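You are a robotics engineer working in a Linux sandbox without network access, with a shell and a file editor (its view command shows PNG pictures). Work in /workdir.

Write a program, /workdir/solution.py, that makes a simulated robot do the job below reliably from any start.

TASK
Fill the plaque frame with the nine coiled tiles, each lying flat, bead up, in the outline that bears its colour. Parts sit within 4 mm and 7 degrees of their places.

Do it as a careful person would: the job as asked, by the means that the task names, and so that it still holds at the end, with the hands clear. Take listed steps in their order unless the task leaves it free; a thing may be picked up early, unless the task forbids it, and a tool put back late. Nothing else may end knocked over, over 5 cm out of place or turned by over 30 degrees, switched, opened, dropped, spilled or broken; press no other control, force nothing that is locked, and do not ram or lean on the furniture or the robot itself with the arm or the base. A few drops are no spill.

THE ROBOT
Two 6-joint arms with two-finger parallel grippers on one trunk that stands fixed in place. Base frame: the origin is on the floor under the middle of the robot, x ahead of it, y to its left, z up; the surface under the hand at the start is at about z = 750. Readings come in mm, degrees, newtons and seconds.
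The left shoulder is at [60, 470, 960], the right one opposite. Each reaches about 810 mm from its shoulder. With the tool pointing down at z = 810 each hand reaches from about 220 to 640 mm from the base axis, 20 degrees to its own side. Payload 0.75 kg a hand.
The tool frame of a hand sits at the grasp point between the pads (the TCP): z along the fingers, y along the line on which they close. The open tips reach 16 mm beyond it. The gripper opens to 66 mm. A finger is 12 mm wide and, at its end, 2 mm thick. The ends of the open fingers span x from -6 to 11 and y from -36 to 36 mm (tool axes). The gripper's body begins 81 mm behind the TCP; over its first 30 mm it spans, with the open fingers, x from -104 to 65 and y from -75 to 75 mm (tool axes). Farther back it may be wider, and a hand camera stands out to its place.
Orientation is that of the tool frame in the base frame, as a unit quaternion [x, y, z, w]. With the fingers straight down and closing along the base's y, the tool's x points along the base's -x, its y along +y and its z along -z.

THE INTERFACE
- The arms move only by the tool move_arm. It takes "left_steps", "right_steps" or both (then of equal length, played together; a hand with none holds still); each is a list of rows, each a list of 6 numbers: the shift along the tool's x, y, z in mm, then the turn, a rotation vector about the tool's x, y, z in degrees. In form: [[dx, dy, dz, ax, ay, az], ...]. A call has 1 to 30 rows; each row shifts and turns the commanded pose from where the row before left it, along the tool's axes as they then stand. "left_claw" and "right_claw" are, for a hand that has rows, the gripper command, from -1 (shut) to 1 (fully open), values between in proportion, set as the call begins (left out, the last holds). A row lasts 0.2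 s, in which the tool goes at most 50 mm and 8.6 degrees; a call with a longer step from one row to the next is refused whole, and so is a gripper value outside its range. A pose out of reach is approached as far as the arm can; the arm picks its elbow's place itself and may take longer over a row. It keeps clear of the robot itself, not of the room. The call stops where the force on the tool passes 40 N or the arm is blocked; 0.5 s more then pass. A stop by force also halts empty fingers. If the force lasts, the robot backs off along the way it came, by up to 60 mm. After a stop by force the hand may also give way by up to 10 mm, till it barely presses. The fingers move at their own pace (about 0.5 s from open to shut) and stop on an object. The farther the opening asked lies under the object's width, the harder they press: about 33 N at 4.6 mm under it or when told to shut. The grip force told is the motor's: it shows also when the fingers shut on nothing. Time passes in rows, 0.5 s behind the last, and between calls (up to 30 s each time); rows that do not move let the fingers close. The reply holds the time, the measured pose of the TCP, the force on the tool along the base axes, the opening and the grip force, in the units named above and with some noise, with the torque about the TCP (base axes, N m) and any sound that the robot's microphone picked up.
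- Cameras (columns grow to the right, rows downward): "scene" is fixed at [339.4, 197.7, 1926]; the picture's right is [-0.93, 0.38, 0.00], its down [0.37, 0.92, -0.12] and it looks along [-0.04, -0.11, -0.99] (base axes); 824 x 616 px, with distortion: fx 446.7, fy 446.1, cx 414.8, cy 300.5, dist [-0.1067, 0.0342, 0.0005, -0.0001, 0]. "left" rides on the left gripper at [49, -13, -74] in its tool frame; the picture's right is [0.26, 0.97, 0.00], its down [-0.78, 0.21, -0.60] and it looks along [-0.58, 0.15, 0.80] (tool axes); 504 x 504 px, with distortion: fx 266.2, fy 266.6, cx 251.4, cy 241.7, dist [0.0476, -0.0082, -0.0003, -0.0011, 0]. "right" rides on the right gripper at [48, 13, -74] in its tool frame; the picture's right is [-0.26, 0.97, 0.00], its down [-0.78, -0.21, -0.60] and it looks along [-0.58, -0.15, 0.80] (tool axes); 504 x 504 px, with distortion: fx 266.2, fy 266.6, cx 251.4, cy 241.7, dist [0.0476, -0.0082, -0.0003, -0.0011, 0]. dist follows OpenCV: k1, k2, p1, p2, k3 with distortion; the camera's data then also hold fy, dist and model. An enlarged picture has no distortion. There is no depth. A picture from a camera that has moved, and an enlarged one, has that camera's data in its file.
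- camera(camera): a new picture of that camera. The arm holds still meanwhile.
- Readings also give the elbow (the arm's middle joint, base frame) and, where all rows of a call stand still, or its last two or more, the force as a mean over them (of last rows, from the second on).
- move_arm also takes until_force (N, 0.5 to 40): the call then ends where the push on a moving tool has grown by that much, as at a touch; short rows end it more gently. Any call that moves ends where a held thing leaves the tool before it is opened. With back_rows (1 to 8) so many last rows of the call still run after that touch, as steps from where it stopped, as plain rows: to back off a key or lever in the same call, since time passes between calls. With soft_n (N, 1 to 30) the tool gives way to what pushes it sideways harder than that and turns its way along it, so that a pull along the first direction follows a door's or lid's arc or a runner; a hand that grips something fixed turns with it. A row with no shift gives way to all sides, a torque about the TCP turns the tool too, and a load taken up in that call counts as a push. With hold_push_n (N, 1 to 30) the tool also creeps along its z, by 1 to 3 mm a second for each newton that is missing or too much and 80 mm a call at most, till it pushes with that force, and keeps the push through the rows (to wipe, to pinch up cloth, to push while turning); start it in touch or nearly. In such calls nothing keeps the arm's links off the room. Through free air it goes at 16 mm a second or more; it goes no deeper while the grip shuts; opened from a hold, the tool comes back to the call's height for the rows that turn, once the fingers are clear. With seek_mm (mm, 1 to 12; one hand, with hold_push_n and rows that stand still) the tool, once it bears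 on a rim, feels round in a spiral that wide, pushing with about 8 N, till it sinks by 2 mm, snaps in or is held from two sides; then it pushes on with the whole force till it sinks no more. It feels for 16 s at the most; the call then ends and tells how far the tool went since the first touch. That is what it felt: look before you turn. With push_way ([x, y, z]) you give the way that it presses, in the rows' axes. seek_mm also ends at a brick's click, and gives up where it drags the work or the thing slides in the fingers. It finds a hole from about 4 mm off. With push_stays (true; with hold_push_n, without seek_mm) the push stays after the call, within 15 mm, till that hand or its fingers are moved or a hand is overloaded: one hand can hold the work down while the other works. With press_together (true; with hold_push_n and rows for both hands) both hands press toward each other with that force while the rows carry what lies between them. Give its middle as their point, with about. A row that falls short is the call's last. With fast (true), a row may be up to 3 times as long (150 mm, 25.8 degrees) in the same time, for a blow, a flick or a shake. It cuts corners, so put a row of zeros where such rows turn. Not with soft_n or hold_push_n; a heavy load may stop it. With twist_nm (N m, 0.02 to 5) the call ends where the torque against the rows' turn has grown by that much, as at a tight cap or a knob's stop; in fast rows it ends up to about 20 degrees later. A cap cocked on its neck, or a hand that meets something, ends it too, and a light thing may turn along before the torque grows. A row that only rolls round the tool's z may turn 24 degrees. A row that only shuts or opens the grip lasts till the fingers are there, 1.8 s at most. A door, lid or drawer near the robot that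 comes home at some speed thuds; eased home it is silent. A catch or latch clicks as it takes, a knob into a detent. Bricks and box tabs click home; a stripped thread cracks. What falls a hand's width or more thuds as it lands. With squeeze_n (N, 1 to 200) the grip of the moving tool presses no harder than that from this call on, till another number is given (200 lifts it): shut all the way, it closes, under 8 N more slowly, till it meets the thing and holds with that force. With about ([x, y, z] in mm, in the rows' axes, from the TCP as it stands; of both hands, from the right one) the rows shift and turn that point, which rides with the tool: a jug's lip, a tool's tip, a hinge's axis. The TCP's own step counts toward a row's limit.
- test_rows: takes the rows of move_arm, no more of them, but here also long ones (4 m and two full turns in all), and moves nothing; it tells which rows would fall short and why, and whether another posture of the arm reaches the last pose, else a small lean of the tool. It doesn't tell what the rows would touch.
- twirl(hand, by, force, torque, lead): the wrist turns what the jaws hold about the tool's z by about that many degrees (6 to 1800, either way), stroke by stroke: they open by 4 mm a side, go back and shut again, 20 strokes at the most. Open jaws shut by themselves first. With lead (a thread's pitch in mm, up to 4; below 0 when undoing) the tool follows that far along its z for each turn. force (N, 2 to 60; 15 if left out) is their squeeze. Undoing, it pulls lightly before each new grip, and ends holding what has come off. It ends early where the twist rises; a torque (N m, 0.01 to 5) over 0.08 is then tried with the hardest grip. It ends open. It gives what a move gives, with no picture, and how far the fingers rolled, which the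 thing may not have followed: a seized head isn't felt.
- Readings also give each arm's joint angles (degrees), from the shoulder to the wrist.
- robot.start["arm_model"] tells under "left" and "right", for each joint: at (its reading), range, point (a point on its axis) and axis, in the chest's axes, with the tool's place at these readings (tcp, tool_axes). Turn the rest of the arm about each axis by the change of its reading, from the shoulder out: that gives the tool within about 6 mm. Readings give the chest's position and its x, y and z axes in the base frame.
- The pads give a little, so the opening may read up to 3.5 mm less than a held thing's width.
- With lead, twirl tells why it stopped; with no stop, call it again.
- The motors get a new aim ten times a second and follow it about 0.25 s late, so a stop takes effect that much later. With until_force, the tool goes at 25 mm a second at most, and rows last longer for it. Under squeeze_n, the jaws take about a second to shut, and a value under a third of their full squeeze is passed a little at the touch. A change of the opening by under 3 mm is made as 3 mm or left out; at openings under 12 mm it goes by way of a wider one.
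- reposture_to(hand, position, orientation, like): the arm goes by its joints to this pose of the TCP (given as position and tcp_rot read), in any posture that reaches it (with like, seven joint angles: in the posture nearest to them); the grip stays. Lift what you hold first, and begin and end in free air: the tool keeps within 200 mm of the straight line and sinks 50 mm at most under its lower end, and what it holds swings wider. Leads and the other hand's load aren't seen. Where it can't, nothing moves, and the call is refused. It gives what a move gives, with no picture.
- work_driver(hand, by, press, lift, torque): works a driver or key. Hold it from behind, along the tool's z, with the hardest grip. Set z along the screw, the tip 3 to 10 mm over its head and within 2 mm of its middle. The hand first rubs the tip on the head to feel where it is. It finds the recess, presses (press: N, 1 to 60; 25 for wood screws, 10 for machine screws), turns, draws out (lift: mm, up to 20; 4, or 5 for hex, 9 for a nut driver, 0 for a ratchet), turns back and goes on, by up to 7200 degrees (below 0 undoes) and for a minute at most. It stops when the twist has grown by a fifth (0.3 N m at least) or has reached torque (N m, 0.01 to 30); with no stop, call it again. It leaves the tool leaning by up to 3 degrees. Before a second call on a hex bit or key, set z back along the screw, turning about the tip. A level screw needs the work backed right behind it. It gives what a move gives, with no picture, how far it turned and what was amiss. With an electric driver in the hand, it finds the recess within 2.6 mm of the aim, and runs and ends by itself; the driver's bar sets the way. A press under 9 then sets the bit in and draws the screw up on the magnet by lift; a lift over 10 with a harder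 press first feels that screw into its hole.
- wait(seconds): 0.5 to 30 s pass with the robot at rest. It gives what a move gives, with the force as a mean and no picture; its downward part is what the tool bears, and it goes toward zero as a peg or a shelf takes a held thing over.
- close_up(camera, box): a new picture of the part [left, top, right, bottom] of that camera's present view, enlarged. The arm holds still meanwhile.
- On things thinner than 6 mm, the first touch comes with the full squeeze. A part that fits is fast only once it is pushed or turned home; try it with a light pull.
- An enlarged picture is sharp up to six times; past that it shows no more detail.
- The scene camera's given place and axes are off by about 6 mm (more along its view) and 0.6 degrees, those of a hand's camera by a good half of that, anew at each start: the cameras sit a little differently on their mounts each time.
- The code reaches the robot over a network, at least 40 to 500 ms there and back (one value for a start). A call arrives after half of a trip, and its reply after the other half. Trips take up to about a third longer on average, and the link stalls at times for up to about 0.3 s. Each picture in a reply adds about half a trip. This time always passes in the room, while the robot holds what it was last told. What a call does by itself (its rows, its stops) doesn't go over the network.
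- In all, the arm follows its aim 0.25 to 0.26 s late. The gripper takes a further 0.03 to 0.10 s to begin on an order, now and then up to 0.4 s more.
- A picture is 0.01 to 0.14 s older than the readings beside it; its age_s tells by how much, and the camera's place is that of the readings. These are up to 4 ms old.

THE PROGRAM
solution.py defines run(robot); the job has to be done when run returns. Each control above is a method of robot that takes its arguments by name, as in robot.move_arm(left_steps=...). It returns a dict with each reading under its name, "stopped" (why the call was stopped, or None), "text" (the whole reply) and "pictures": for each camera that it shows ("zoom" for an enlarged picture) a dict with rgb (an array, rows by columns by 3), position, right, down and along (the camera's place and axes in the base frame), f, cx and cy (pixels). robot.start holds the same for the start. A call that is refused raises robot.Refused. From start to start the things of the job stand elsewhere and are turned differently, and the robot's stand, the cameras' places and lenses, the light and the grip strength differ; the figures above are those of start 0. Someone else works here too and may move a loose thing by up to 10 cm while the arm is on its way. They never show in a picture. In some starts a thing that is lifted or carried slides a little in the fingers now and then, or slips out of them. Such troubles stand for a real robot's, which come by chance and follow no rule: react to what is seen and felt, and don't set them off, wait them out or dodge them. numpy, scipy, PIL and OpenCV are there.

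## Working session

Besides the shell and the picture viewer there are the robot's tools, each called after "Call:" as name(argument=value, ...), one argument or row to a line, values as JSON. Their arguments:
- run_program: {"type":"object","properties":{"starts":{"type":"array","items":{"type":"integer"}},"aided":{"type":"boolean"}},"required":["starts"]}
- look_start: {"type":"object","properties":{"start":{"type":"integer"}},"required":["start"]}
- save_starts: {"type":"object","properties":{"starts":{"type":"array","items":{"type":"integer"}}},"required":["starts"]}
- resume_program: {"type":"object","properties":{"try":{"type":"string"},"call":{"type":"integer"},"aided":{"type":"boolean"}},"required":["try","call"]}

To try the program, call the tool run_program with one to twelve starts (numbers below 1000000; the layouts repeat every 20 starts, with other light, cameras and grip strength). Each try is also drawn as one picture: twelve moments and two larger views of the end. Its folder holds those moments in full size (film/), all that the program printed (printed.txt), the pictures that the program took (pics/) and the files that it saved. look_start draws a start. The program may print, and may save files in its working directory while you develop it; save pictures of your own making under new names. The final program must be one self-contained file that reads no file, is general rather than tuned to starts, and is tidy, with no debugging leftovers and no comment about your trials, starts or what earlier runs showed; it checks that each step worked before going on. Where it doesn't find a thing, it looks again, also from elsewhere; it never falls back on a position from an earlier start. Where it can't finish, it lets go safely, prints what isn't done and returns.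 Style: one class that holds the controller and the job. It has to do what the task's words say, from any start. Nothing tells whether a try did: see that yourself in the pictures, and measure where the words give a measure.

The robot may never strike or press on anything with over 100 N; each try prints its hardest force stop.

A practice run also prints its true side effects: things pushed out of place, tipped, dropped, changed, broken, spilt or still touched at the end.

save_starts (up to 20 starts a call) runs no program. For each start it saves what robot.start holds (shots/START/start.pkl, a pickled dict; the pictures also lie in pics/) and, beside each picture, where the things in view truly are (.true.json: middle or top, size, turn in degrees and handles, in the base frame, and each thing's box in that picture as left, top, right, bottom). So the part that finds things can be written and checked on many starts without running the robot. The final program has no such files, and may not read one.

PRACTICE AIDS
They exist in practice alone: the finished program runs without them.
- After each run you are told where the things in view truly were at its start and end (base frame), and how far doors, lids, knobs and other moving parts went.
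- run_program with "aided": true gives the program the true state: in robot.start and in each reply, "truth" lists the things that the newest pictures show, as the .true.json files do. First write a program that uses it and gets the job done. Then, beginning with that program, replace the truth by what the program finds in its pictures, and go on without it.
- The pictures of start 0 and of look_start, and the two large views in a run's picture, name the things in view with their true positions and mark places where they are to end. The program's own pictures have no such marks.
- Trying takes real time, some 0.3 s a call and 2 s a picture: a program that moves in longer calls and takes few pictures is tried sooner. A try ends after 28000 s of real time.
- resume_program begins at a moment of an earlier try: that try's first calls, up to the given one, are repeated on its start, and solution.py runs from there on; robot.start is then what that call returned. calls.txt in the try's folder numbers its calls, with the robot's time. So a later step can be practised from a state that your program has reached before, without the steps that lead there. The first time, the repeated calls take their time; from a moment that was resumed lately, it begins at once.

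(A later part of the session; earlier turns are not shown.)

```bash
cd /workdir && cat src/b_vision.py
```

```text
# ---------------------------------------------------------------- pictures

# A picture with the pose of its camera. For a hand's camera, hand holds the
# tool's pose in the camera's axes and the opening of the fingers.
View = namedtuple("View", "rgb camera lens hand")
Fit = namedtuple("Fit", "pose score support")
Marks = namedtuple("Marks", "points normals shifts weights")
PIXEL = 0.4


def make_view(picture):
    camera = np.eye(4)
    axes = np.array([picture["right"], picture["down"], picture["along"]], float).T
    camera[:3, :3] = Rotation.from_matrix(axes).as_matrix()
    camera[:3, 3] = picture["position"]
    lens = (picture["f"], picture.get("fy", picture["f"]), picture["cx"], picture["cy"],
            *picture.get("dist", np.zeros(5))[:4])
    return View(np.asarray(picture["rgb"], np.float32), camera, lens, None)


def tool_in(view):
    """The tool's pose at the moment of a hand camera's picture."""
    return view.camera @ view.hand[0]


def project(view, frame, points):
    """The pixels of points that are given in the axes of a frame."""
    fx, fy, cx, cy, k1, k2, p1, p2 = view.lens
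    local = apply(inverse(view.camera) @ frame, points)
    depth = np.maximum(local[..., 2], 1e-3)
    x, y = np.clip(local[..., 0] / depth, -1.6, 1.6), np.clip(local[..., 1] / depth, -1.6, 1.6)
    r2 = x * x + y * y
    radial = 1 + r2 * (k1 + k2 * r2)
    return np.stack([fx * (x * radial + 2 * p1 * x * y + p2 * (r2 + 2 * x * x)) + cx,
                     fy * (y * radial + 2 * p2 * x * y + p1 * (r2 + 2 * y * y)) + cy], -1)


def in_sight(view, frame, points):
    """Which points lie in the picture and are not behind the camera's own fingers."""
    pixels = project(view, frame, points)
    seen = (pixels > 1).all(-1) & (pixels < np.array(view.rgb.shape[1::-1]) - 2).all(-1)
    if view.hand is not None:
        tool, opening = view.hand
        eye = inverse(tool)[:3, 3]
        rays = apply(inverse(view.camera @ tool) @ frame, points) - eye
        for z, front in ((17.5, 8.0), (-10.0, 15.0), (-40.0, 24.0)):
            crossing = eye + rays * ((z - eye[2]) / np.maximum(rays[..., 2:], 1e-3))
            seen &= (crossing[..., 0] > front) | (np.abs(crossing[..., 1]) < opening / 2 - 2)
    return seen


def sample(view, frame, points):
    """The colours at a two-dimensional array of points."""
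    pixels = project(view, frame, points).astype(np.float32)
    return cv2.remap(view.rgb, pixels[..., 0], pixels[..., 1], cv2.INTER_CUBIC,
                     borderMode=cv2.BORDER_REPLICATE).clip(0, 255)


@lru_cache(maxsize=32)
def grid(half_x, half_y, z=0.0, step=PIXEL):
    """Points of a plane, with x along the columns and y along the rows."""
    x, y = (np.arange(-round(half / step), round(half / step) + 1) * step for half in (half_x, half_y))
    return at_height(np.stack(np.meshgrid(x, y), -1), z)


def blur(image, size, step=PIXEL):
    if np.iscomplexobj(image):
        return blur(image.real, size, step) + 1j * blur(image.imag, size, step)
    return cv2.GaussianBlur(np.ascontiguousarray(image, np.float32), (0, 0), size / step)


def stripes(colours, step=PIXEL):
    """The part of a plane's brightness that varies as finely as the cords, at even contrast."""
    brightness = np.log(colours.mean(-1) + 15)
    band = blur(brightness, 0.35, step) - blur(brightness, 0.8, step)
    return band / np.sqrt(blur(band * band, 1.8, step) + 0.006 ** 2)


def grain(colours, step=PIXEL):
    """The direction of fine stripes as a doubled angle; the length is near 1 for clear ones."""
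    brightness = np.log(colours.mean(-1) + 15)
    band = blur(brightness, 0.35, step) - blur(brightness, 0.8, step)
    down, across = np.gradient(band, step)
    slope = across + 1j * down
    return blur(slope * slope, 1.2, step) / (blur(np.abs(slope) ** 2, 1.2, step) + 0.015 ** 2)


def behind_tile(tile, eye, points):
    """Which points a tile or its bead hides from an eye; both are given in the tile's axes."""
    rays = (eye - points) / (eye[2] - points[..., 2:])
    hidden = np.zeros(points.shape[:-1], bool)
    for z in (0.0, THICKNESS):
        crossing = points + rays * (z - points[..., 2:])
        hidden |= (points[..., 2] < z + 2) & (insets(tile, crossing).min(-1) > -1.5)
    return hidden | behind_bead(eye, points)


def behind_bead(eye, points):
    rays = (eye - points) / (eye[2] - points[..., 2:])
    z = points[..., 2] - (points * rays)[..., :2].sum(-1) / ((rays[..., :2] ** 2).sum(-1) + 1e-9)
    nearest = points + rays * (np.clip(z, THICKNESS + 2, HEIGHT - 2) - points[..., 2])[..., None]
    return np.hypot(nearest[..., 0], nearest[..., 1]) < BEAD_WIDTH / 2 + 2


def unhidden(view, frame, points, others):
    """Which points are in sight, given other tiles as (tile, pose) pairs."""
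    seen = in_sight(view, frame, points)
    for tile, place in others:
        back = inverse(place)
        seen &= ~behind_tile(tile, apply(back, view.camera[:3, 3]), apply(back @ frame, points))
    return seen


def cord_points(tile, step=1.6):
    """Points spread over a tile's coil, and the direction across the cord at each."""
    points = grid(48, 38, CORD_Z, step).reshape(-1, 3)
    depths = insets(tile, points)
    keep = (depths.min(1) > 0.5) & (np.hypot(points[:, 0], points[:, 1]) > BEAD_WIDTH / 2 + 2.5)
    return points[keep], tile.normals[depths[keep].argmin(1)]


def match_grain(field, step, points, normals, yaws):
    """Finds the shift and the yaw at which the normals at these points agree best with a grain field."""
    half = int(np.linalg.norm(points, axis=1).max() / step) + 2
    image = np.dstack([field.real, field.imag]).astype(np.float32)
    best = (-1.0, np.zeros(2), 0.0)
    for yaw in yaws:
        spin = np.exp(1j * np.radians(yaw))
        places = (points[:, 0] + 1j * points[:, 1]) * spin / step
        doubled = ((normals[:, 0] + 1j * normals[:, 1]) * spin) ** 2
        pattern = np.zeros((2 * half + 1, 2 * half + 1, 2), np.float32)
        np.add.at(pattern, (np.rint(places.imag).astype(int) + half, np.rint(places.real).astype(int) + half),
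                  np.c_[doubled.real, doubled.imag])
        scores = cv2.matchTemplate(image, pattern, cv2.TM_CCORR) / len(points)
        _, score, _, place = cv2.minMaxLoc(scores)
        if score > best[0]:
            best = (score, (np.array(place) + half - (np.array(field.shape[::-1]) - 1) / 2) * step, yaw)
    return best


def search_plane(view, frame, points, normals, reach, yaws, others=()):
    """Slides and turns a frame in its own plane until marks on it match the picture's grain."""
    half = 1.2 * (int((np.linalg.norm(points[:, :2], axis=1).max() + reach) / 1.2) + 3)
    plane = grid(half, half, float(np.median(points[:, 2])))
    field = grain(sample(view, frame, plane))[::3, ::3] * unhidden(view, frame, plane[::3, ::3], others)
    score, shift, yaw = match_grain(field, 3 * PIXEL, points[:, :2], normals, yaws)
    return frame @ flat_pose(*shift, 0, yaw), score


def mark_jacobian(eye, marks):
    """How marks seem to shift along their normals as the frame that bears them shifts and turns."""
    rays = marks.points - eye
    lever = at_height(marks.normals, 0.0)
    lever[:, 2] = -(marks.normals * rays[:, :2]).sum(1) / rays[:, 2]
    return np.c_[lever, np.radians(np.cross(marks.points, lever))]


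def solve_step(jacobian, shifts, weights, spread, pull, stiffness):
    """A robust least-squares step, drawn toward pull with the given stiffness matrix."""
    step = np.zeros(jacobian.shape[1])
    for width in (4 * spread, 2 * spread, spread):
        robust = weights / (1 + ((shifts - jacobian @ step) / width) ** 2)
        step = np.linalg.solve(jacobian.T @ (jacobian * robust[:, None]) + stiffness,
                               jacobian.T @ (robust * shifts) + stiffness @ pull)
    return step


def join_marks(groups):
    empty = Marks(np.zeros((0, 3)), np.zeros((0, 2)), np.zeros(0), np.zeros(0))
    return Marks(*map(np.concatenate, zip(empty, *groups)))


def wrap(shifts):
    return (shifts + CORD_PITCH / 2) % CORD_PITCH - CORD_PITCH / 2


def read_cords(view, frame, members, others, span=1):
    """Marks on the cords of tiles that ride on a frame, given as (tile, pose in the frame).

    Their shifts are known only up to whole cords. Also gives the pairs of marks
    that lie span apart along one edge's cords, and how well each mark agrees.
    """
    plane = grid(48, 38.4, CORD_Z)
    coarse = plane[::4, ::4]
    groups, pairs, agreement, count = [], [np.zeros((0, 2), int)], [np.zeros((0, 2))], 0
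    for tile, local in members:
        place = frame @ local
        neighbours = [(other, frame @ spot) for other, spot in members if other is not tile]
        seen = unhidden(view, place, coarse, [*others, *neighbours])
        seen &= ~behind_bead(apply(inverse(place), view.camera[:3, 3]), coarse)
        depths = insets(tile, plane)
        depth, nearest = depths.min(-1), depths.argmin(-1)
        usable = cv2.resize(seen.astype(np.float32), plane.shape[1::-1]) * np.clip(depth - 0.3, 0, 1)
        if usable.sum() < 300:
            continue
        waves = stripes(sample(view, place, plane)) * np.exp(-2j * np.pi * (depth - CORD_FIRST) / CORD_PITCH)
        agreement.append(np.c_[waves.real[usable > 0.5], usable[usable > 0.5]])
        for edge in range(4):
            area = usable * (nearest == edge)
            keep = (area[::4, ::4] > 0.5) & (blur(area, 1.5)[::4, ::4] > 0.4)
            phases = blur(waves * area, 1.5)[::4, ::4][keep]
            groups.append(Marks(apply(local, coarse[keep]), np.tile(local[:2, :2] @ tile.normals[edge], (len(phases), 1)),
                                -np.angle(phases) * CORD_PITCH / (2 * np.pi), 0.06 * np.abs(phases) ** 2))
            index = np.full(keep.shape, -1)
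            index[keep] = count + np.arange(len(phases))
            count += len(phases)
            for near, far in ((index[:-span], index[span:]), (index[:, :-span], index[:, span:])):
                pairs.append(np.stack([near, far], -1)[(near >= 0) & (far >= 0)])
    return join_marks(groups), np.concatenate(pairs), np.concatenate(agreement).prod(1) / 0.7


def no_marks(frame, reach):
    return join_marks([])


def improve(view, frame, members, others, edges, guess, stiffness, span=0):
    """One step toward the true pose; with a span it goes by the cords' spacing and direction alone."""
    cords, pairs, agreement = read_cords(view, frame, members, others, max(span, 1))
    lines = edges(frame, 3.0 if span else 1.2)
    eye = apply(inverse(frame), view.camera[:3, 3])
    jacobian, shifts, weights = mark_jacobian(eye, cords), cords.shifts, cords.weights
    if span:
        near, far = pairs.T
        jacobian = np.r_[jacobian[far] - jacobian[near], 0.02 * span * jacobian]
        shifts = np.r_[wrap(shifts[far] - shifts[near]), 0 * shifts]
        weights = np.r_[np.sqrt(weights[far] * weights[near]), weights] * 6
    step = solve_step(np.r_[jacobian, mark_jacobian(eye, lines)], np.r_[shifts, lines.shifts],
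                      np.r_[weights, lines.weights], 0.2 + 0.05 * span,
                      difference(inverse(frame) @ guess, np.eye(4)), stiffness)
    hits = lines.weights * (np.abs(lines.shifts) < 0.4)
    total = 0.01 * len(agreement) + len(hits) + 5
    return Fit(frame @ pose(step[:3], step[3:]), (0.01 * agreement.sum() + hits.sum()) / total, total - 5)


def shift_candidates(view, frame, members, others, edges, reach):
    """The shifts within the plane at which the cords fit, the best first."""
    shifts = grid(*reach, 0.0, 0.2)[..., :2]
    cords, lines = read_cords(view, frame, members, others)[0], edges(frame, 3.0)
    scores = np.exp(-((lines.shifts - shifts @ lines.normals.T) / 0.5) ** 2) @ lines.weights
    directions, index = np.unique(cords.normals, axis=0, return_inverse=True)
    for number, normal in enumerate(directions):
        own = index.ravel() == number
        phase = np.exp(2j * np.pi * cords.shifts[own] / CORD_PITCH) @ cords.weights[own]
        scores = scores + (phase * np.exp(-2j * np.pi * (shifts @ normal) / CORD_PITCH)).real
    peaks = (scores >= cv2.dilate(scores, np.ones((7, 7)))) & (scores >= 0.4 * scores.max())
    order = np.argsort(-scores[peaks] * (1 - 0.04 * np.linalg.norm(shifts[peaks], axis=1)))
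    return shifts[peaks][order[:6]] if scores.max() > 0 else np.zeros((1, 2))


def outline_contrast(view, frame, members, others):
    """How clearly the tiles' edges stand out, summed over their length; it tells the outermost cord from the next."""
    total = 0.0
    for tile, local in members:
        place = frame @ local
        points, normals = along_segments(zip(tile.corners, np.roll(tile.corners, -1, 0)), CORD_Z, 1.0, 3.0)
        neighbours = [(other, frame @ spot) for other, spot in members if other is not tile]
        side_shows = ((points - apply(inverse(place), view.camera[:3, 3]))[:, :2] * normals).sum(1) > 0
        seen = unhidden(view, place, points, [*others, *neighbours])
        points[side_shows, 2] = 0.5
        across = at_height(normals, 0.0) * CORD_PITCH / 2
        inner, outer = np.log(sample(view, place, np.array([points + across, points - across])) + 20)
        total += seen @ (np.tanh(np.linalg.norm(inner - outer, axis=1) / 0.5) - 0.5)
    return total


def refine(view, frame, members, others=(), edges=no_marks, guess=None, doubt=(20, 20, 20, 15, 15, 15),
           reach=(4.4, 4.4), spans=(2, 3, 5)):
    """The exact pose of a frame that is placed to within reach; doubt is that of the guessed pose."""
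    terms = (members, others, edges, frame if guess is None else guess, np.diag((0.25 / np.array(doubt)) ** 2))
    for span in spans:
        frame = improve(view, frame, *terms, span).pose
    fits = []
    for shift in shift_candidates(view, frame, members, others, edges, reach):
        fit = Fit(frame @ pose((*shift, 0)), 0, 0)
        for _ in range(3):
            fit = improve(view, fit.pose, *terms)
        fits.append(fit)
    best = max(fits, key=lambda fit: (fit.score - 0.4) * (fit.support + 5)
               + 0.15 * outline_contrast(view, fit.pose, members, others))
    return improve(view, best.pose, *terms)


def fit_tile(view, tile, guess, reach, turn, others=(), doubt=(20, 20, 20, 15, 15, 15)):
    """Finds a tile within reach and turn of a guessed pose."""
    members = [(tile, np.eye(4))]
    points, normals = cord_points(tile)
    place = search_plane(view, guess, points, normals, reach, np.arange(-turn, turn + 1, 4.0), others)[0]
    for span in (1, 2, 2):
        place = improve(view, place, members, others, no_marks, place, np.diag((0.25 / np.array(doubt)) ** 2), span).pose
    place = search_plane(view, place, points, normals, 5, [0], others)[0]
    return refine(view, place, members, others, guess=guess, doubt=doubt)


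def fit_held(view, tile, guess, lean):
    """Finds a tile whose bead lies midway between the pads; it may have slid, turned, or tipped by about lean."""
    tool = tool_in(view)
    across = guess[:3, :3].T @ tool[:3, 1]
    local = inverse(flat_pose(*BEAD, np.degrees(np.arctan2(-across[0], across[1]))))
    frame = guess @ inverse(local)
    frame[:3, 3] -= (inverse(tool) @ frame)[1, 3] * tool[:3, 1]
    fit = refine(view, frame, [(tile, local)], doubt=(3, 1, 2, lean, lean, 15), reach=(5.6, 1.6), spans=(1, 2, 2, 3, 5))
    return fit._replace(pose=fit.pose @ local)


# ---------------------------------------------------------------- the plaque in a picture

def along_segments(segments, z, spacing=3.0, margin=5.0):
    """Points along segments, and the normals to their left."""
    points, normals = [], []
    for start, end in segments:
        way = unit(end - start)
        distances = np.arange(margin, np.linalg.norm(end - start) - margin, spacing)
        points.append(start + distances[:, None] * way)
        normals.append(np.tile((-way[1], way[0]), (len(distances), 1)))
    return at_height(np.concatenate(points), z), np.concatenate(normals)


def along_rectangle(half, z, spacing=3.0):
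    corners = half * np.array([(1, 1), (-1, 1), (-1, -1), (1, -1)])
    return along_segments(zip(corners, np.roll(corners, -1, 0)), z, spacing)


def along_lines(spacing=3.0):
    rows = [(MESH[r, c], MESH[r, c + 1]) for r in (1, 2) for c in range(3)]
    columns = [(MESH[r, c], MESH[r + 1, c]) for c in (1, 2) for r in range(3)]
    return along_segments(rows + columns, 0.0, spacing)


def profiles(view, frame, points, normals, reach):
    """The brightness across marks, every 0.1 mm."""
    offsets = np.arange(-round(reach * 10), round(reach * 10) + 1) / 10
    across = points[:, None] + offsets[:, None] * at_height(normals, 0.0)[:, None]
    along = at_height(normals[:, ::-1] * (1, -1), 0.0)[:, None]
    brightness = np.mean([sample(view, frame, across + step * along).mean(-1) for step in (-1, 0, 1)], 0)
    return cv2.GaussianBlur(brightness, (21, 1), 2.5)


def peak_marks(points, normals, response, valid, weight):
    """Marks at the peaks of responses that are given across them every 0.1 mm."""
    peak = response.argmax(1)
    valid = valid[np.arange(len(peak)), peak] & (peak > 0) & (peak < response.shape[1] - 1)
    return Marks(points, normals, (peak - (response.shape[1] - 1) / 2) / 10, weight * valid)


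def paper_marks(view, plaque, others, reach):
    """Marks on the printed lines and on the sheet's edge, where nothing hides them."""
    eye = apply(inverse(plaque), view.camera[:3, 3])
    groups = []
    for is_line, (points, normals) in ((True, along_lines()), (False, along_rectangle(PAPER, 0.0))):
        over_rim = points + (eye - points) * RIM / eye[2]
        seen = (np.abs(over_rim[:, :2]) < WALLS - 0.7).all(1)
        for side in (-1.5, 1.5):
            seen &= unhidden(view, plaque, points + side * at_height(normals, 0.0), others)
        if not seen.any():
            continue
        points, normals = points[seen], normals[seen]
        level = profiles(view, plaque, points, normals, reach + 1.3)
        before, here, after = level[:, :-26], level[:, 13:-13], level[:, 26:]
        if is_line:
            groups.append(peak_marks(points, normals, before + after - 2 * here,
                                     np.minimum(before, after) > 1.03 * here + 2, 1.0))
        else:
            groups.append(peak_marks(points, normals, level[:, 17:-9] - level[:, 9:-17], after > 1.3 * before + 5, 0.4))
    return join_marks(groups)


def rim_profiles(view, plaque, reach):
    """Points on the middle of the rim, their normals and the fine detail of the brightness across them."""
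    points, normals = along_rectangle((WALLS + OUTSIDE + 2.5) / 2, RIM, 6.0)
    level = np.log(profiles(view, plaque, points, normals, 6.5 + reach + 0.5) + 15)
    return points, normals, level[:, 10:] - level[:, :-10]


def rim_marks(view, plaque, reference, reach):
    """Marks on the rim, by its look in an earlier picture of the same camera."""
    points, normals, detail = rim_profiles(view, plaque, reach)
    response = np.array([cv2.matchTemplate(now[None], then[None], cv2.TM_CCORR_NORMED)[0]
                         for now, then in zip(detail, reference)])
    return peak_marks(points, normals, response, response > 0.75, 1.0)


def plaque_features(laid):
    """Points and normals of all that shows a direction on a plaque with tiles laid as (tile, pose) pairs."""
    points, normals = along_lines(1.0)
    features = [(points, normals), along_rectangle(PAPER, 0.0, 2.0), along_rectangle(OUTSIDE, RIM, 2.0)]
    for tile, place in laid:
        points, normals = cord_points(tile, 3.2)
        features.append((apply(place, points), normals @ place[:2, :2].T))
    return [np.concatenate(part) for part in zip(*features)]


def search_plaque(view, guess, laid, reach, yaws, others=()):
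    """The plaque's pose to about 2 mm, and a score."""
    points, normals = plaque_features(laid)
    eye = apply(inverse(guess), view.camera[:3, 3])
    height = CORD_Z / 2
    points = eye + (points - eye) * ((eye[2] - height) / (eye[2] - points[:, 2:]))
    return search_plane(view, guess, points, normals, reach, yaws, others)


def bright_rectangles(view, count):
    """The likeliest poses of an empty plaque, up to a half turn: a bright sheet with a dark rim on all sides."""
    step, centre = 3.0, flat_pose(400, 0, FLOOR_Z, 0)
    plane, window = grid(420, 750, 0.0, step), grid(135, 135, 0.0, step)
    image = np.log(sample(view, centre, plane).min(-1) + 25).astype(np.float32)
    margin, found = len(window) // 2, []
    for yaw in range(0, 180, 5):
        local = apply(flat_pose(0, 0, 0, -yaw), window)[..., :2]
        contrasts = []
        for axis, sign in ((0, 1), (0, -1), (1, 1), (1, -1)):
            outward = sign * local[..., axis] - WALLS[axis]
            beside = np.abs(local[..., 1 - axis]) < PAPER[1 - axis]
            sheet, rim = beside & (outward > -20) & (outward < -5), beside & (outward > 0) & (outward < 10)
            contrasts.append(cv2.matchTemplate(image, np.float32(sheet / sheet.sum() - rim / rim.sum()), cv2.TM_CCORR))
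        scores = np.min(contrasts, 0)
        peaks = np.nonzero(scores >= cv2.dilate(scores, np.ones((21, 21))))
        found += [(scores[r, c], centre @ flat_pose(*plane[r + margin, c + margin], yaw)) for r, c in zip(*peaks)]
    chosen = []
    for _, place in sorted(found, key=lambda item: -item[0]):
        if len(chosen) < count and all(distance(place, other) > 40 for other in chosen):
            chosen.append(place)
    return chosen


# ---------------------------------------------------------------- tiles in a picture

def hue_at(view, frame, points):
    """The median colour at some points, without its brightness."""
    colour = np.log(np.median(sample(view, frame, points[None])[0], 0) + 20)
    return colour - colour.mean()


def spot_tiles(view, centre, half):
    """Places of the table that show coiled cord; for each, every tile's best pose there and its score."""
    step, frame = 0.6, flat_pose(*centre, BOARD_Z, 0)
    plane = grid(half, half, CORD_Z, step)
    field = grain(sample(view, frame, plane), step)[::3, ::3] * in_sight(view, frame, plane[::3, ::3])
    plane, step = plane[::3, ::3], 3 * step
    strength = blur(np.abs(field), 12, step) - 0.7 * np.abs(blur(field, 12, step))
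    peaks = (strength >= cv2.dilate(strength, np.ones((21, 21)))) & (strength > 0.15)
    padded = np.pad(field, 38)

    def match(tile, row, column):
        points, normals = cord_points(tile, 2.4)
        window = padded[row:row + 77, column:column + 77]
        score, shift, yaw = match_grain(window, step, points[:, :2], normals, range(0, 360, 8))
        return Fit(frame @ flat_pose(*(plane[row, column, :2] + shift), 0, yaw), score, 0)

    spots, places = [], []
    for peak in zip(*np.nonzero(peaks)):
        first = match(TILES[COLOURS[0]], *peak)
        if first.score > 0.43 and all(distance(first.pose, place) > 10 for place in places):
            places.append(first.pose)
            spots.append({colour: match(tile, *peak) for colour, tile in TILES.items()})
    return spots


# ---------------------------------------------------------------- the fingers in a picture

def finger_contrast(view, shifts):
    """How clearly the dark fingers' outline shows in a hand's picture, were they shifted so in the tool's axes."""
    points, ways = [], []
    for side in (1, -1):
        y = side * (view.hand[1] / 2 + 0.3)
        edges = (((13.3, y + side * 15.5, -14), (7.5, y + side * 1.4, 16)), ((7.5, y, 16), (-2.5, y, 16)),
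                 ((-2.5, y, 16), (-6.6, y, -14)))
        for (start, end), count in zip(np.array(edges), (14, 10, 16)):
            points += list(start + np.linspace(0.08, 0.92, count)[:, None] * (end - start))
            ways += [side * unit(end - start)] * count
    points, tool = np.array(points), tool_in(view)
    tangents = unit(project(view, tool, points + 0.1 * np.array(ways)) - project(view, tool, points))
    pixels = project(view, tool, points + shifts[:, None]).astype(np.float32)
    down, across = (cv2.remap(slope, pixels[..., 0], pixels[..., 1], cv2.INTER_LINEAR)
                    for slope in np.gradient(cv2.GaussianBlur(np.log(view.rgb.mean(-1) + 15), (0, 0), 1.5)))
    return np.tanh((down * tangents[:, 0] - across * tangents[:, 1]) / 0.12).mean(1)


def find_fingertips(views):
    """How far the fingertips lie from where a hand's pictures put them, in the tool's axes, and how clearly they show."""
    axes, shift = views[0].hand[0][:3, :3], np.zeros(3)
    for side_reach, depth_reach, count in ((11, 18, 33), (1.2, 3, 13)):
        sideways, depths = np.linspace(-side_reach, side_reach, count), np.linspace(-depth_reach, depth_reach, 19)
        shifts = shift + np.stack(np.meshgrid(sideways, sideways, depths), -1).reshape(-1, 3) @ axes
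        scores = np.mean([finger_contrast(view, shifts) for view in views], 0)
        shift = shifts[scores.argmax()]
    return shift, scores.max()
```

```bash
cd /workdir && cat src/z_debug.py build.sh b2.py b3.py seg.sh t36.py lib.py; sed -n 308,318p src/d_job.py; ls runs | tail -20
```

```text
import pickle, time, traceback
np.set_printoptions(precision=2,suppress=True,linewidth=200)
LOGF=open('debug.txt','w'); REC=[]
def dbg(*a): print(*a,file=LOGF,flush=True)
def six(T): return np.r_[T[:3,3],turn_of(T@flat_pose(0,0,0,-yaw_of(T)))[:2],yaw_of(T)]
class Spy:
    def __init__(s,r): s.r=r; s.start=r.start; s.Refused=r.Refused; s.n=0; s.last=r.start
    def __getattr__(s,k):
        def f(**kw):
            s.n+=1; r=getattr(s.r,k)(**kw); s.last=r
            if k in('move_arm','reposture_to') and (r['stopped'] or not r['text'].startswith('clock') or 'sound' in r['text'] or 'hear' in r['text']): dbg('!!',s.n,k,r['stopped'],[l for l in r['text'].split('\n') if not l.startswith(('left_','right_','chest'))])
            if k=='test_rows' and 'short' in r['text']: dbg('  test',r['text'][:150].replace('\n',' '))
            if k=='camera' and kw['camera']!='scene' and 'truth' in r:
                c=np.array(r['pictures'][kw['camera']]['position']); ts=[t for t in r['truth'] if t['name']=='coiled tile']
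                if ts: t=min(ts,key=lambda t:np.linalg.norm(t['centre']-c-85*np.array(r['pictures'][kw['camera']]['along']))); dbg('  true',t['centre'],t['yaw'],t['tilt'],t['foot_top_z'])
            return r
        return f
def spy(name,show):
    f=globals()[name]
    def g(*a,**k):
        t=time.time(); r=f(*a,**k); show(a,k,r,time.time()-t); return r
    globals()[name]=g
def small(v): return (SPY.n,v.camera,v.lens,v.hand)
DEPTH=[0]
def _fit(a,k,r,t):
    dbg('  #%d fit_tile %s score %.2f sup %.0f'%(SPY.n,a[1].colour,r.score,r.support),six(r.pose),'moved',difference(r.pose,a[2])); REC.append(('tile',small(a[0]),a[1].colour,a[2],a[3:5],k,tuple(r)))
spy('fit_tile',_fit)
def _ref(a,k,r,t):
    if len(a)>4 or 'edges' in k:
        dbg('  #%d plaque score %.2f sup %.0f'%(SPY.n,r.score,r.support),six(r.pose),'moved',difference(r.pose,a[5] if len(a)>5 else a[1]))
        REC.append(('plaque',small(a[0]),[(t.colour,l) for t,l in a[2]],a[1],[(t.colour,l) for t,l in a[3]] if len(a)>3 else [],a[5:],tuple(r)))
spy('refine',_ref)
spy('search_plaque',lambda a,k,r,t: dbg('  search_plaque %.2f'%r[1],difference(r[0],a[1])))
spy('find_fingertips',lambda a,k,r,t: dbg('  tips',a[0][0].hand[0][:3,:3]@r[0],'%.2f'%r[1]))
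spy('lies_flat',lambda a,k,r,t: dbg('   FLAT' if r else '   NOTFLAT','%.1f %.1f'%(tilt_of(a[0]),a[0][2,3])))
spy('learn_errors',lambda a,k,r,t: (dbg('  learn',a[0].name,'miss',difference(a[2],a[1]),'->',difference(a[2],r),'E',a[0].errors.round(1)),REC.append(('learn',a[0].name,a[0].joints,inverse(a[0].tool@a[0].eye)@r,a[2],a[3],a[0].eye))))
spy('roomiest_seat',lambda a,k,r,t: dbg('  seat',a[0].colour,difference(r,home_of(a[0]))[[0,1,5]],'room %.2f'%room(a[0],r,a[1])))
def _held(a,k,r,t):
    T=tool_in(a[0]); T[:3,1]=unit(T[:3,1])
    dbg('  #%d held %s score %.2f sup %.0f'%(SPY.n,a[1].colour,r.score,r.support),'bead',apply(inverse(T)@r.pose,BEAD),'turned',difference(inverse(T)@r.pose,inverse(T)@a[2])[3:],a[3]); REC.append(('held',small(a[0]),a[1].colour,a[2],(T,a[3]),k,tuple(r)))
spy('fit_held',_held)
def rad(arm,v): return np.r_[apply(flat_pose(0,0,0,-bearing(arm.chain,arm.tool[:3,3])),v[:3]),v[3:]]
class Debug(PlaqueFiller):
    def plan(s,colour):
        r=PlaqueFiller.plan(s,colour); f=lambda T:to_stance(r[0].chain,T@r[1]).round().astype(int).tolist()
        dbg('#%d PLAN'%SPY.n,colour,r[0].name,'take',f(s.places[colour]),'put',f(s.plaque@home_of(TILES[colour]) if r[2] is None else r[2]),'relay' if r[2] is not None else '','tilt %.0f'%tilt_of(s.places[colour])); return r
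    def is_near(s,arm,goal,height,l,a):
        r=PlaqueFiller.is_near(s,arm,goal,height,l,a); dbg('   near',height,r,rad(arm,-s.miss(arm,goal,height))); return r
    def steer(s,arm,goal,height,turn=False):
        PlaqueFiller.steer(s,arm,goal,height,turn); dbg('   steer',height,rad(arm,-s.miss(arm,goal,height))); REC.append(('steer',arm.name,height,solve_joints(arm.chain,arm.command,arm.joints),arm.joints,SPY.last['clock'],s.miss(arm,goal,height)))
    def touch_down(s,arm,goal):
        r=PlaqueFiller.touch_down(s,arm,goal); dbg('   touch',rad(arm,-s.miss(arm,goal,0)),SPY.last[arm.name+'_contact_force']); return r
    def grip(s,arm,opening):
        T=arm.tool; PlaqueFiller.grip(s,arm,opening); dbg('   grip',opening,arm.opening,difference(arm.tool,T))
    def see_plaque(s,view,cover,guess,reach):
        s.P=PlaqueFiller.see_plaque(s,view,cover,guess,reach); return s.P
    def see_held(s,arm,view):
        PlaqueFiller.see_held(s,arm,view)
        if hasattr(s,'P') and arm.tool[2,3]<800:
            t=TILES[arm.held[0]]; L=inverse(s.P)@tool_in(view)@arm.held[1]; z=outline(t,L)[:,2]
            if z.min()<12: dbg('   DOWN',t.colour,difference(L,home_of(t))[[0,1,5]].round(1),'z',z.round(1),'room %.2f'%room(t,levelled(L,0),s.laid))
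    def confirm(s,arm,colour,plaque,landed):
        try: PlaqueFiller.confirm(s,arm,colour,plaque,landed)
        finally:
            if colour in s.places: L=inverse(s.plaque)@s.places[colour]; dbg('   CONF',difference(L,home_of(TILES[colour])).round(1))
    def check(s):
        PlaqueFiller.check(s); dbg('#%d LAID'%SPY.n,{c:difference(l,home_of(TILES[c]))[[0,1,5]].round(1).tolist() for c,l in s.laid.items()},'known',len(s.places))
    def recover(s):
        dbg('#%d SETBACK'%SPY.n,traceback.format_exc().strip().split('\n')[-1]); PlaqueFiller.recover(s)
def run(robot):
    global SPY
    SPY=Spy(robot); job=Debug(SPY); t=time.time()
    try: MAIN(job)
    finally:
        dbg('time',time.time()-t); pickle.dump(REC,open('rec.pkl','wb'))
def MAIN(job): job.run()
#!/bin/bash
cd /workdir
if [ "$1" = final ]; then cat src/[a-y]_*.py > solution.py; else cat src/*.py $1 > solution.py; fi
python3 -m py_compile solution.py && wc -l solution.py
import re,sys
for run in sys.argv[1:]:
    print('=====',run); o=''
    for l in open(f'runs/{run}/debug.txt'):
        l=re.sub(r'\s+',' ',l).replace('[ ','[').replace(',','').strip()
        if 'PLAN' in l:
            m=re.match(r'#(\d+) PLAN (\w+) (\w+) take \[(.*?)\] put \[(.*?)\] (relay )?tilt (\d+)',l); p=m[5].split()
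            o+=f"\n#{m[1]} {m[2][:3]} {m[3][0]} ({p[0]},{p[1]} {p[3]},{p[4]}){' RELAY' if m[6] else ''}{' t'+m[7] if int(m[7])>4 else ''} "
        elif l.startswith('near') and 'False' in l: o+='N'
        elif l.startswith('steer 1.5'): o+='.'
        elif l.startswith('DOWN'): m=re.match(r'DOWN \w+ (\[.*?\]) z \[(.*?)\]',l); o+=f' D{m[1]}z{max(map(float,m[2].split())):.0f} '
        elif l.startswith('NOTFLAT'): o+=' '+l
        elif 'SETBACK' in l: o+=' SB:'+l.split(':',1)[1][:50]
        elif l.startswith('!!'): o+=' !!'+l[3:60]
        elif l.startswith('tips'): o+=l+' '
        elif l.startswith('test'): o+='T'
        elif 'LAID' in l: laid=l
        elif l.startswith('time'): o+='\n'+re.sub(r"'(\w\w)\w*':",r'\1',laid)+' '+l[:9]
    print(o)
import re,sys,ast,numpy as np
np.set_printoptions(precision=1,suppress=True,sign=' ')
F=lambda s:np.array(list(map(float,s.replace(',',' ').split()))); A=[]
for run in sys.argv[1:]:
    D=None
    for l in open(f'runs/{run}/debug.txt'):
        if 'PLAN' in l:
            m=re.match(r'#(\d+) PLAN (\w+) (\w+) take \[(.*?)\] put \[(.*?)\]',l); p=F(m[5]); c,h,n=m[2],m[3],m[1]; D=None
            yaw=p[5]+np.degrees(np.arctan2(p[1]-(470 if h=='left' else -470),p[0]-60))
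        elif 'plaque score' in l: py=F(re.search(r'\[(.*?)\]',l)[1])[5]
        elif ' held ' in l: bead=F(re.search(r'bead \[(.*?)\]',l)[1]); sc=l.split()[4]
        elif 'DOWN' in l: m=re.search(r'\[(.*?)\] z \[(.*?)\]',l); D=F(m[1]); z=F(m[2])
        elif ' grip 0 ' in l: op=l.split()[2]
        elif ' grip 38' in l: g=F(re.search(r'\[(.*?)\]',l)[1])
        elif 'LAID' in l and D is not None:
            L=ast.literal_eval(l[l.index('{'):l.index('}')+1])
            if c in L:
                d=np.array(L[c])-D; a=np.radians(yaw-py); t=np.array([-(np.cos(a)*d[0]+np.sin(a)*d[1]),-np.sin(a)*d[0]+np.cos(a)*d[1],d[2]])
                print(run[9:],n,c[:3],h[0],op,sc,'pl',d[:2],'tool',t,'z%.0f'%z.max()); A.append(np.r_[d[:2],t])
            D=None
print(np.mean(A,0),np.std(A,0))
#!/bin/bash
# seg.sh run from to  (call numbers)
awk -v a=$2 -v b=$3 '{if(match($0,/#[0-9]+/)){n=substr($0,RSTART+1,RLENGTH-1)+0} if(n>=a&&n<=b)print}' runs/$1/debug.txt | grep -v -E "${4:-XXXX}" | sed 's/  */ /g; s/\[ /[/g; s/,//g; s/ \]/]/g' | cut -c1-150
from lib import *
import sys
class R:
    Refused=RuntimeError
for s in range(int(sys.argv[1]),int(sys.argv[2])):
    r=R(); r.start=pickle.load(open(f'shots/{s}/start.pkl','rb')); job=PlaqueFiller(r); T=truth(s); job.overview=lambda:job.scene
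    job.plaque=T['plaque'][0]; job.places={c:T[c][0] for c in COLOURS}
    job.ground=[p[:3,3] for p in job.places.values()]+list(apply(job.plaque,at_height(OUTSIDE*((1,1),(1,-1),(-1,1),(-1,-1)),0.)))
    o=f'{s} {job.plaque[:2,3].astype(int)}'
    for _ in range(9):
        c=job.wanted()[0]
        o+=' '+c[:2]
        for leg in range(3):
            ops=job.options(c)
            if not ops: o+=' NONE'; break
            cost,arm,g,spot=ops[0]; st=to_stance(arm.chain,(job.plaque@home_of(TILES[c]) if spot is None else spot)@g)
            if spot is None: o+=f':{arm.name[0]}{cost:.0f}/{np.hypot(*(st[:2]-arm.chain.points[1][:2])):.0f}' if cost>5 else ':'+arm.name[0]; break
            o+=f':{arm.name[0]}{cost:.0f}({spot[0,3]:.0f},{spot[1,3]:.0f})'; job.places[c]=spot
        job.places[c]=job.plaque@home_of(TILES[c]); job.laid[c]=home_of(TILES[c])
    print(o)
import glob,pickle,json,time
exec(''.join(open(f).read() for f in sorted(glob.glob('/workdir/src/[a-y]_*.py'))))
np.set_printoptions(precision=2,suppress=True,linewidth=200)
TRUTH=['brown','yellow','green','blue','red','white','beige','purple','pink']
def truth(s):
    th=json.load(open(f'/workdir/shots/{s%20}/pics/000_scene.true.json'))['things']; out={}
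    for c,t in zip(TRUTH,[t for t in th if t['name']=='coiled tile']):
        k=TILES[c].corners; out[c]=(flat_pose(*t['centre'][:2],t['centre'][2]-12,t['yaw'])@pose((*-(k.max(0)+k.min(0))/2,0)),t['tilt'])
    t=[t for t in th if t['name']=='plaque frame'][0]; out['plaque']=(flat_pose(*t['centre'][:2],FLOOR_Z,t['yaw']),0)
    return out
def quat_pose(r,h):
    T=np.eye(4); T[:3,:3]=Rotation.from_quat(r[h+'_tcp_rot']).as_matrix(); T[:3,3]=r[h+'_position']; return T
def draw(view,items,k=1):
    im=cv2.resize(view.rgb.astype(np.uint8)[:,:,::-1],None,fx=k,fy=k,interpolation=cv2.INTER_CUBIC).copy()
    for tile,T in items:
        a=np.linspace(0,6.283,20)
        for P in (at_height(tile.corners,CORD_Z),at_height(tile.corners,0.),np.c_[4.8*np.cos(a),4.8*np.sin(a),0*a+HEIGHT]):
            u=(project(view,T,P)+.5)*k-.5
            cv2.polylines(im,[np.rint(u*16).astype(np.int32)],True,(255,255,0),1,cv2.LINE_AA,4)
    return im
                place = fit.pose
            if fit.score > 0.4:
                self.scene_shift = pose((0, 0, FLOOR_Z - place[2, 3]))
                self.plaque = levelled(place, FLOOR_Z)
                self.ground += list(apply(place, at_height(OUTSIDE * ((1, 1), (1, -1), (-1, 1), (-1, -1)), 0.0)))
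                self.rim_look = rim_profiles(view, place, 0)[2]
                dots = grid(3, 3, 0.0, 1.0).reshape(-1, 3)
                self.dot_hues = {colour: hue_at(view, place @ home_of(tile), dots) for colour, tile in TILES.items()}
                return

    def find_tiles(self, centre, radius, arm=None):
009_start16
010_start0
011_start0
012_start0
013_start0
014_start0
015_start0
016_start0
017_start0
017_start10
018_start0
018_start1
018_start2
018_start3
019_start1
019_start18
019_start3
019_start4
019_start7
019_start9
```

```bash
cd /workdir && python3 b2.py 019_start1 019_start4 019_start9 019_start18
```

```text
===== 019_start1
tips [-2.95 1.38 0. ] 0.79 tips [2.95 -0.2 -3. ] 0.60 
#31 gre l (397,19 -8,0) N. D[0.8 -0.1 0.4]z0 
#58 bei l (490,141 0,0) . D[-0.5 0.2 0.2]z1 
#83 pin l (488,17 -17,-14) N. D[1.1 1.5 0.4]z2 
#109 bro l (397,142 5,-6) .. D[-1.1 0. 0.1]z1 
#142 blu r (348,-71 -1,-8) RELAY N
#168 blu l (439,140 5,-14) . D[1.3 3.4 1.1]z8 ... D[0. 1.7 2.1]z6 . D[-1.7 0.9 0.2]z6 .. D[0.3 0.3 1. ]z6  SB: the blue tile does not go in
#270 blu l (438,140 5,-14) .. D[0.2 0.7 1.4]z4 
#312 pur r (350,-69 -6,-5) RELAY TTT
#337 pur l (486,81 -15,0) . D[1.1 0.9 -0.5]z2 
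#362 whi r (439,13 22,-4) N. D[-2.3 -1.6 0.6]z1 
#389 yel r (350,-72 0,0) RELAY 
#412 yel l (392,74 13,-8) . D[-1.4 0.8 -1.2]z4 
#437 red l (444,83 0,0) . D[0.7 2.2 0.8]z5 . D[-1. 0.1 0.2]z4 
#476 LAID {gr [0.6 -1.2 -0.1] be [1.1 1.0 0.2] pi [1.2 1.0 0.1] br [-0.8 -1.2 -0.0] bl [-0.7 0.2 0.5] pu [2.0 0.8 -0.6] wh [-0.2 -0.2 -0.6] ye [-1.1 -0.2 -1.2] re [-0.4 -0.1 0.0]} known 9 time 887.
===== 019_start4
tips [0.89 5.3 -1.33] 0.79 tips [2.95 -3.15 -7.33] 0.42 tips [2.95 -3.15 -7.33] 0.51 tips [2.95 -3.35 -7. ] 0.61 
#45 gre l (285,120 0,0) N. D[0.2 -0.5 -0.4]z2 
#73 bei l (347,34 -5,-14) RELAY 
#96 bei l (371,248 0,0) N. D[0.2 1.1 -0.3]z0 
#123 pin l (376,121 6,-5) N.. D[0.5 1.6 1.1]z6 . D[1. 1. -0.2]z7 . D[0.8 0.6 -0.2]z7 . D[-0.7 0.2 -0.3]z7  SB: the pink tile does not go in
#201 pin l (376,122 0,0) t5 . D[0. 0.5 1.1]z5 . D[0.2 1.1 0.2]z6 . D[0.3 1. -0.1]z6 N. D[0.6 -1. 0.1]z3 
#260 bro l (281,248 0,0) . D[-0.4 -0.3 -0.4]z2 
#284 pur l (372,190 0,0) . D[0.3 1.3 -2.4]z4 
#309 blu r (294,1 0,0) RELAY N
#334 blu l (323,246 0,0) . D[-0.8 0.7 0.4]z2 
#360 yel r (289,-6 0,0) RELAY 
#381 yel l (281,178 0,0) N. D[-0.6 -1.5 0.1]z1 
#408 whi r (295,2 0,0) RELAY 
#429 whi l (327,123 0,0) N.. D[-1.1 -0.3 -0. ]z1 
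#465 red l (289,3 -8,3) RELAY 
#486 red l (328,185 0,0) . D[-0.5 1.1 -0.8]z5 . D[-0.3 0.9 -0.5]z6 N. D[-0.5 -0.9 -0.2]z2 
#536 LAID {gr [0.2 -1.1 -0.4] be [0.1 0.9 0.0] pi [1.0 0.3 0.1] br [-0.4 -0.1 -0.2] pu [1.9 0.5 0.0] bl [-0.7 1.3 0.4] ye [-0.6 -1.4 -0.0] wh [-0.9 -0.5 -0.1] re [-0.1 -0.9 0.3]} known 9 time 958.
===== 019_start9
tips [0.89 -1.66 -0.67] 0.67 tips [-2.46 -0.69 -10.33] 0.50 tips [-2.26 -0.69 -10.33] 0.52 tips [-2.26 -0.69 -10.33] 0.58 
#45 gre l (422,148 0,0) NN. D[-1.2 -0.3 -0.2]z1 
#75 bei l (524,260 0,0) ... D[0.2 -1.1 0.1]z0 
#115 pin l (517,139 -8,0) N. D[1. 0.1 0.3]z2 
#142 bro l (433,274 0,0) . D[-0.9 0.6 0.4]z4 
#176 pur l (517,207 -8,-1) . D[0.6 -1. -0. ]z1  SB: no hand can bring the blue tile to its outline SB: no hand can bring the blue tile to its outline SB: no hand can bring the blue tile to its outline SB: no hand can bring the blue tile to its outline SB: no hand can bring the blue tile to its outline SB: no hand can bring the blue tile to its outline SB: no hand can bring the blue tile to its outline SB: no hand can bring the blue tile to its outlineT
#234 yel r (388,-8 0,-8) RELAY N
#260 yel l (423,205 4,-7) . D[-1.6 -0. -1.5]z5 . D[-0.3 -2. -0.8]z5 . D[-1. -2. -0.8]z5  NOTFLAT 9.8 5.5 SB: the yellow tile does not lie flat
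#308 yel l (422,206 1,-8) t10 . D[-1.6 -1.1 0.5]z3 
#333 whi r (426,-8 0,-22) RELAY t10 
#364 whi l (464,144 1,-8) . D[-1.5 -1.6 0.2]z1 
#397 gre l (422,147 0,0) N. D[-1.5 -1.5 -0. ]z2 
#424 yel l (423,206 0,0) N. D[-1.5 -0.4 -1.1]z6 . D[-1.2 -0.5 -1.3]z5 
#462 red l (473,204 0,0) . D[-1.4 -1.6 0.6]z1 
#491 LAID {be [0.1 -1.7 0.2] pi [0.9 0.7 0.0] br [-0.7 0.9 -0.0] pu [1.0 -0.6 -0.1] wh [0.1 1.2 -2.0] gr [-1.5 0.7 -0.7] ye [-0.9 -0.9 -0.3] re [-1.7 -2.1 0.1]} known 9 time 889.
===== 019_start18
tips [-0.49 0.29 -1. ] 0.76 tips [-2.06 0.2 -0. ] 0.77 
#31 gre l (325,-22 -1,-8) NN. D[1.5 -0.4 0.1]z1 
#62 bei l (413,105 0,0) . D[-0.4 -0.4 -0. ]z1 
#87 pin l (420,-19 -13,-8) ..N.. D[2.4 2.1 -0.2]z8 . D[0.1 1.1 0.1]z2 
#149 bro l (322,99 6,-5) t17 . D[0.4 0.4 -0.4]z2 
#175 blu r (289,-122 0,0) RELAY N !!194 move_arm stopped in row 1 (right hand): the force on  SB: the right arm was stopped (stopped in row 1 (righ
#203 blu l (362,99 9,-20) NN. D[0.9 2.3 2.9]z6 .. D[-0.7 1.4 0.3]z6 . D[0.6 0.6 0.4]z6 . D[-0.1 -0.6 0.4]z6  SB: the blue tile does not go in
#282 blu l (367,101 12,-9) t9 N. D[-0.7 -0.3 -0.1]z1 
#317 pur r (409,41 9,-20) t11 NN. D[-0.6 3.5 -0.5]z9 . D[3. 0.7 -0.2]z-0 
#357 yel r (324,37 8,-1) ... D[1.4 -0.7 0. ]z3 
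#398 whi r (369,-20 -2,-8) . D[2.5 1.1 -0.2]z1 
#423 red l (371,39 0,0) N.. D[1.4 -0.6 -0.3]z2 
#462 LAID {gr [1.1 -0.7 0.0] be [2.2 1.1 -0.1] pi [-0.2 0.9 0.4] br [-0.8 -0.9 -0.4] bl [0.8 -0.6 0.5] pu [0.7 0.2 -0.3] ye [1.5 -0.8 -0.4] wh [1.1 1.2 0.1] re [1.5 -0.9 -0.4]} known 9 time 878.
```

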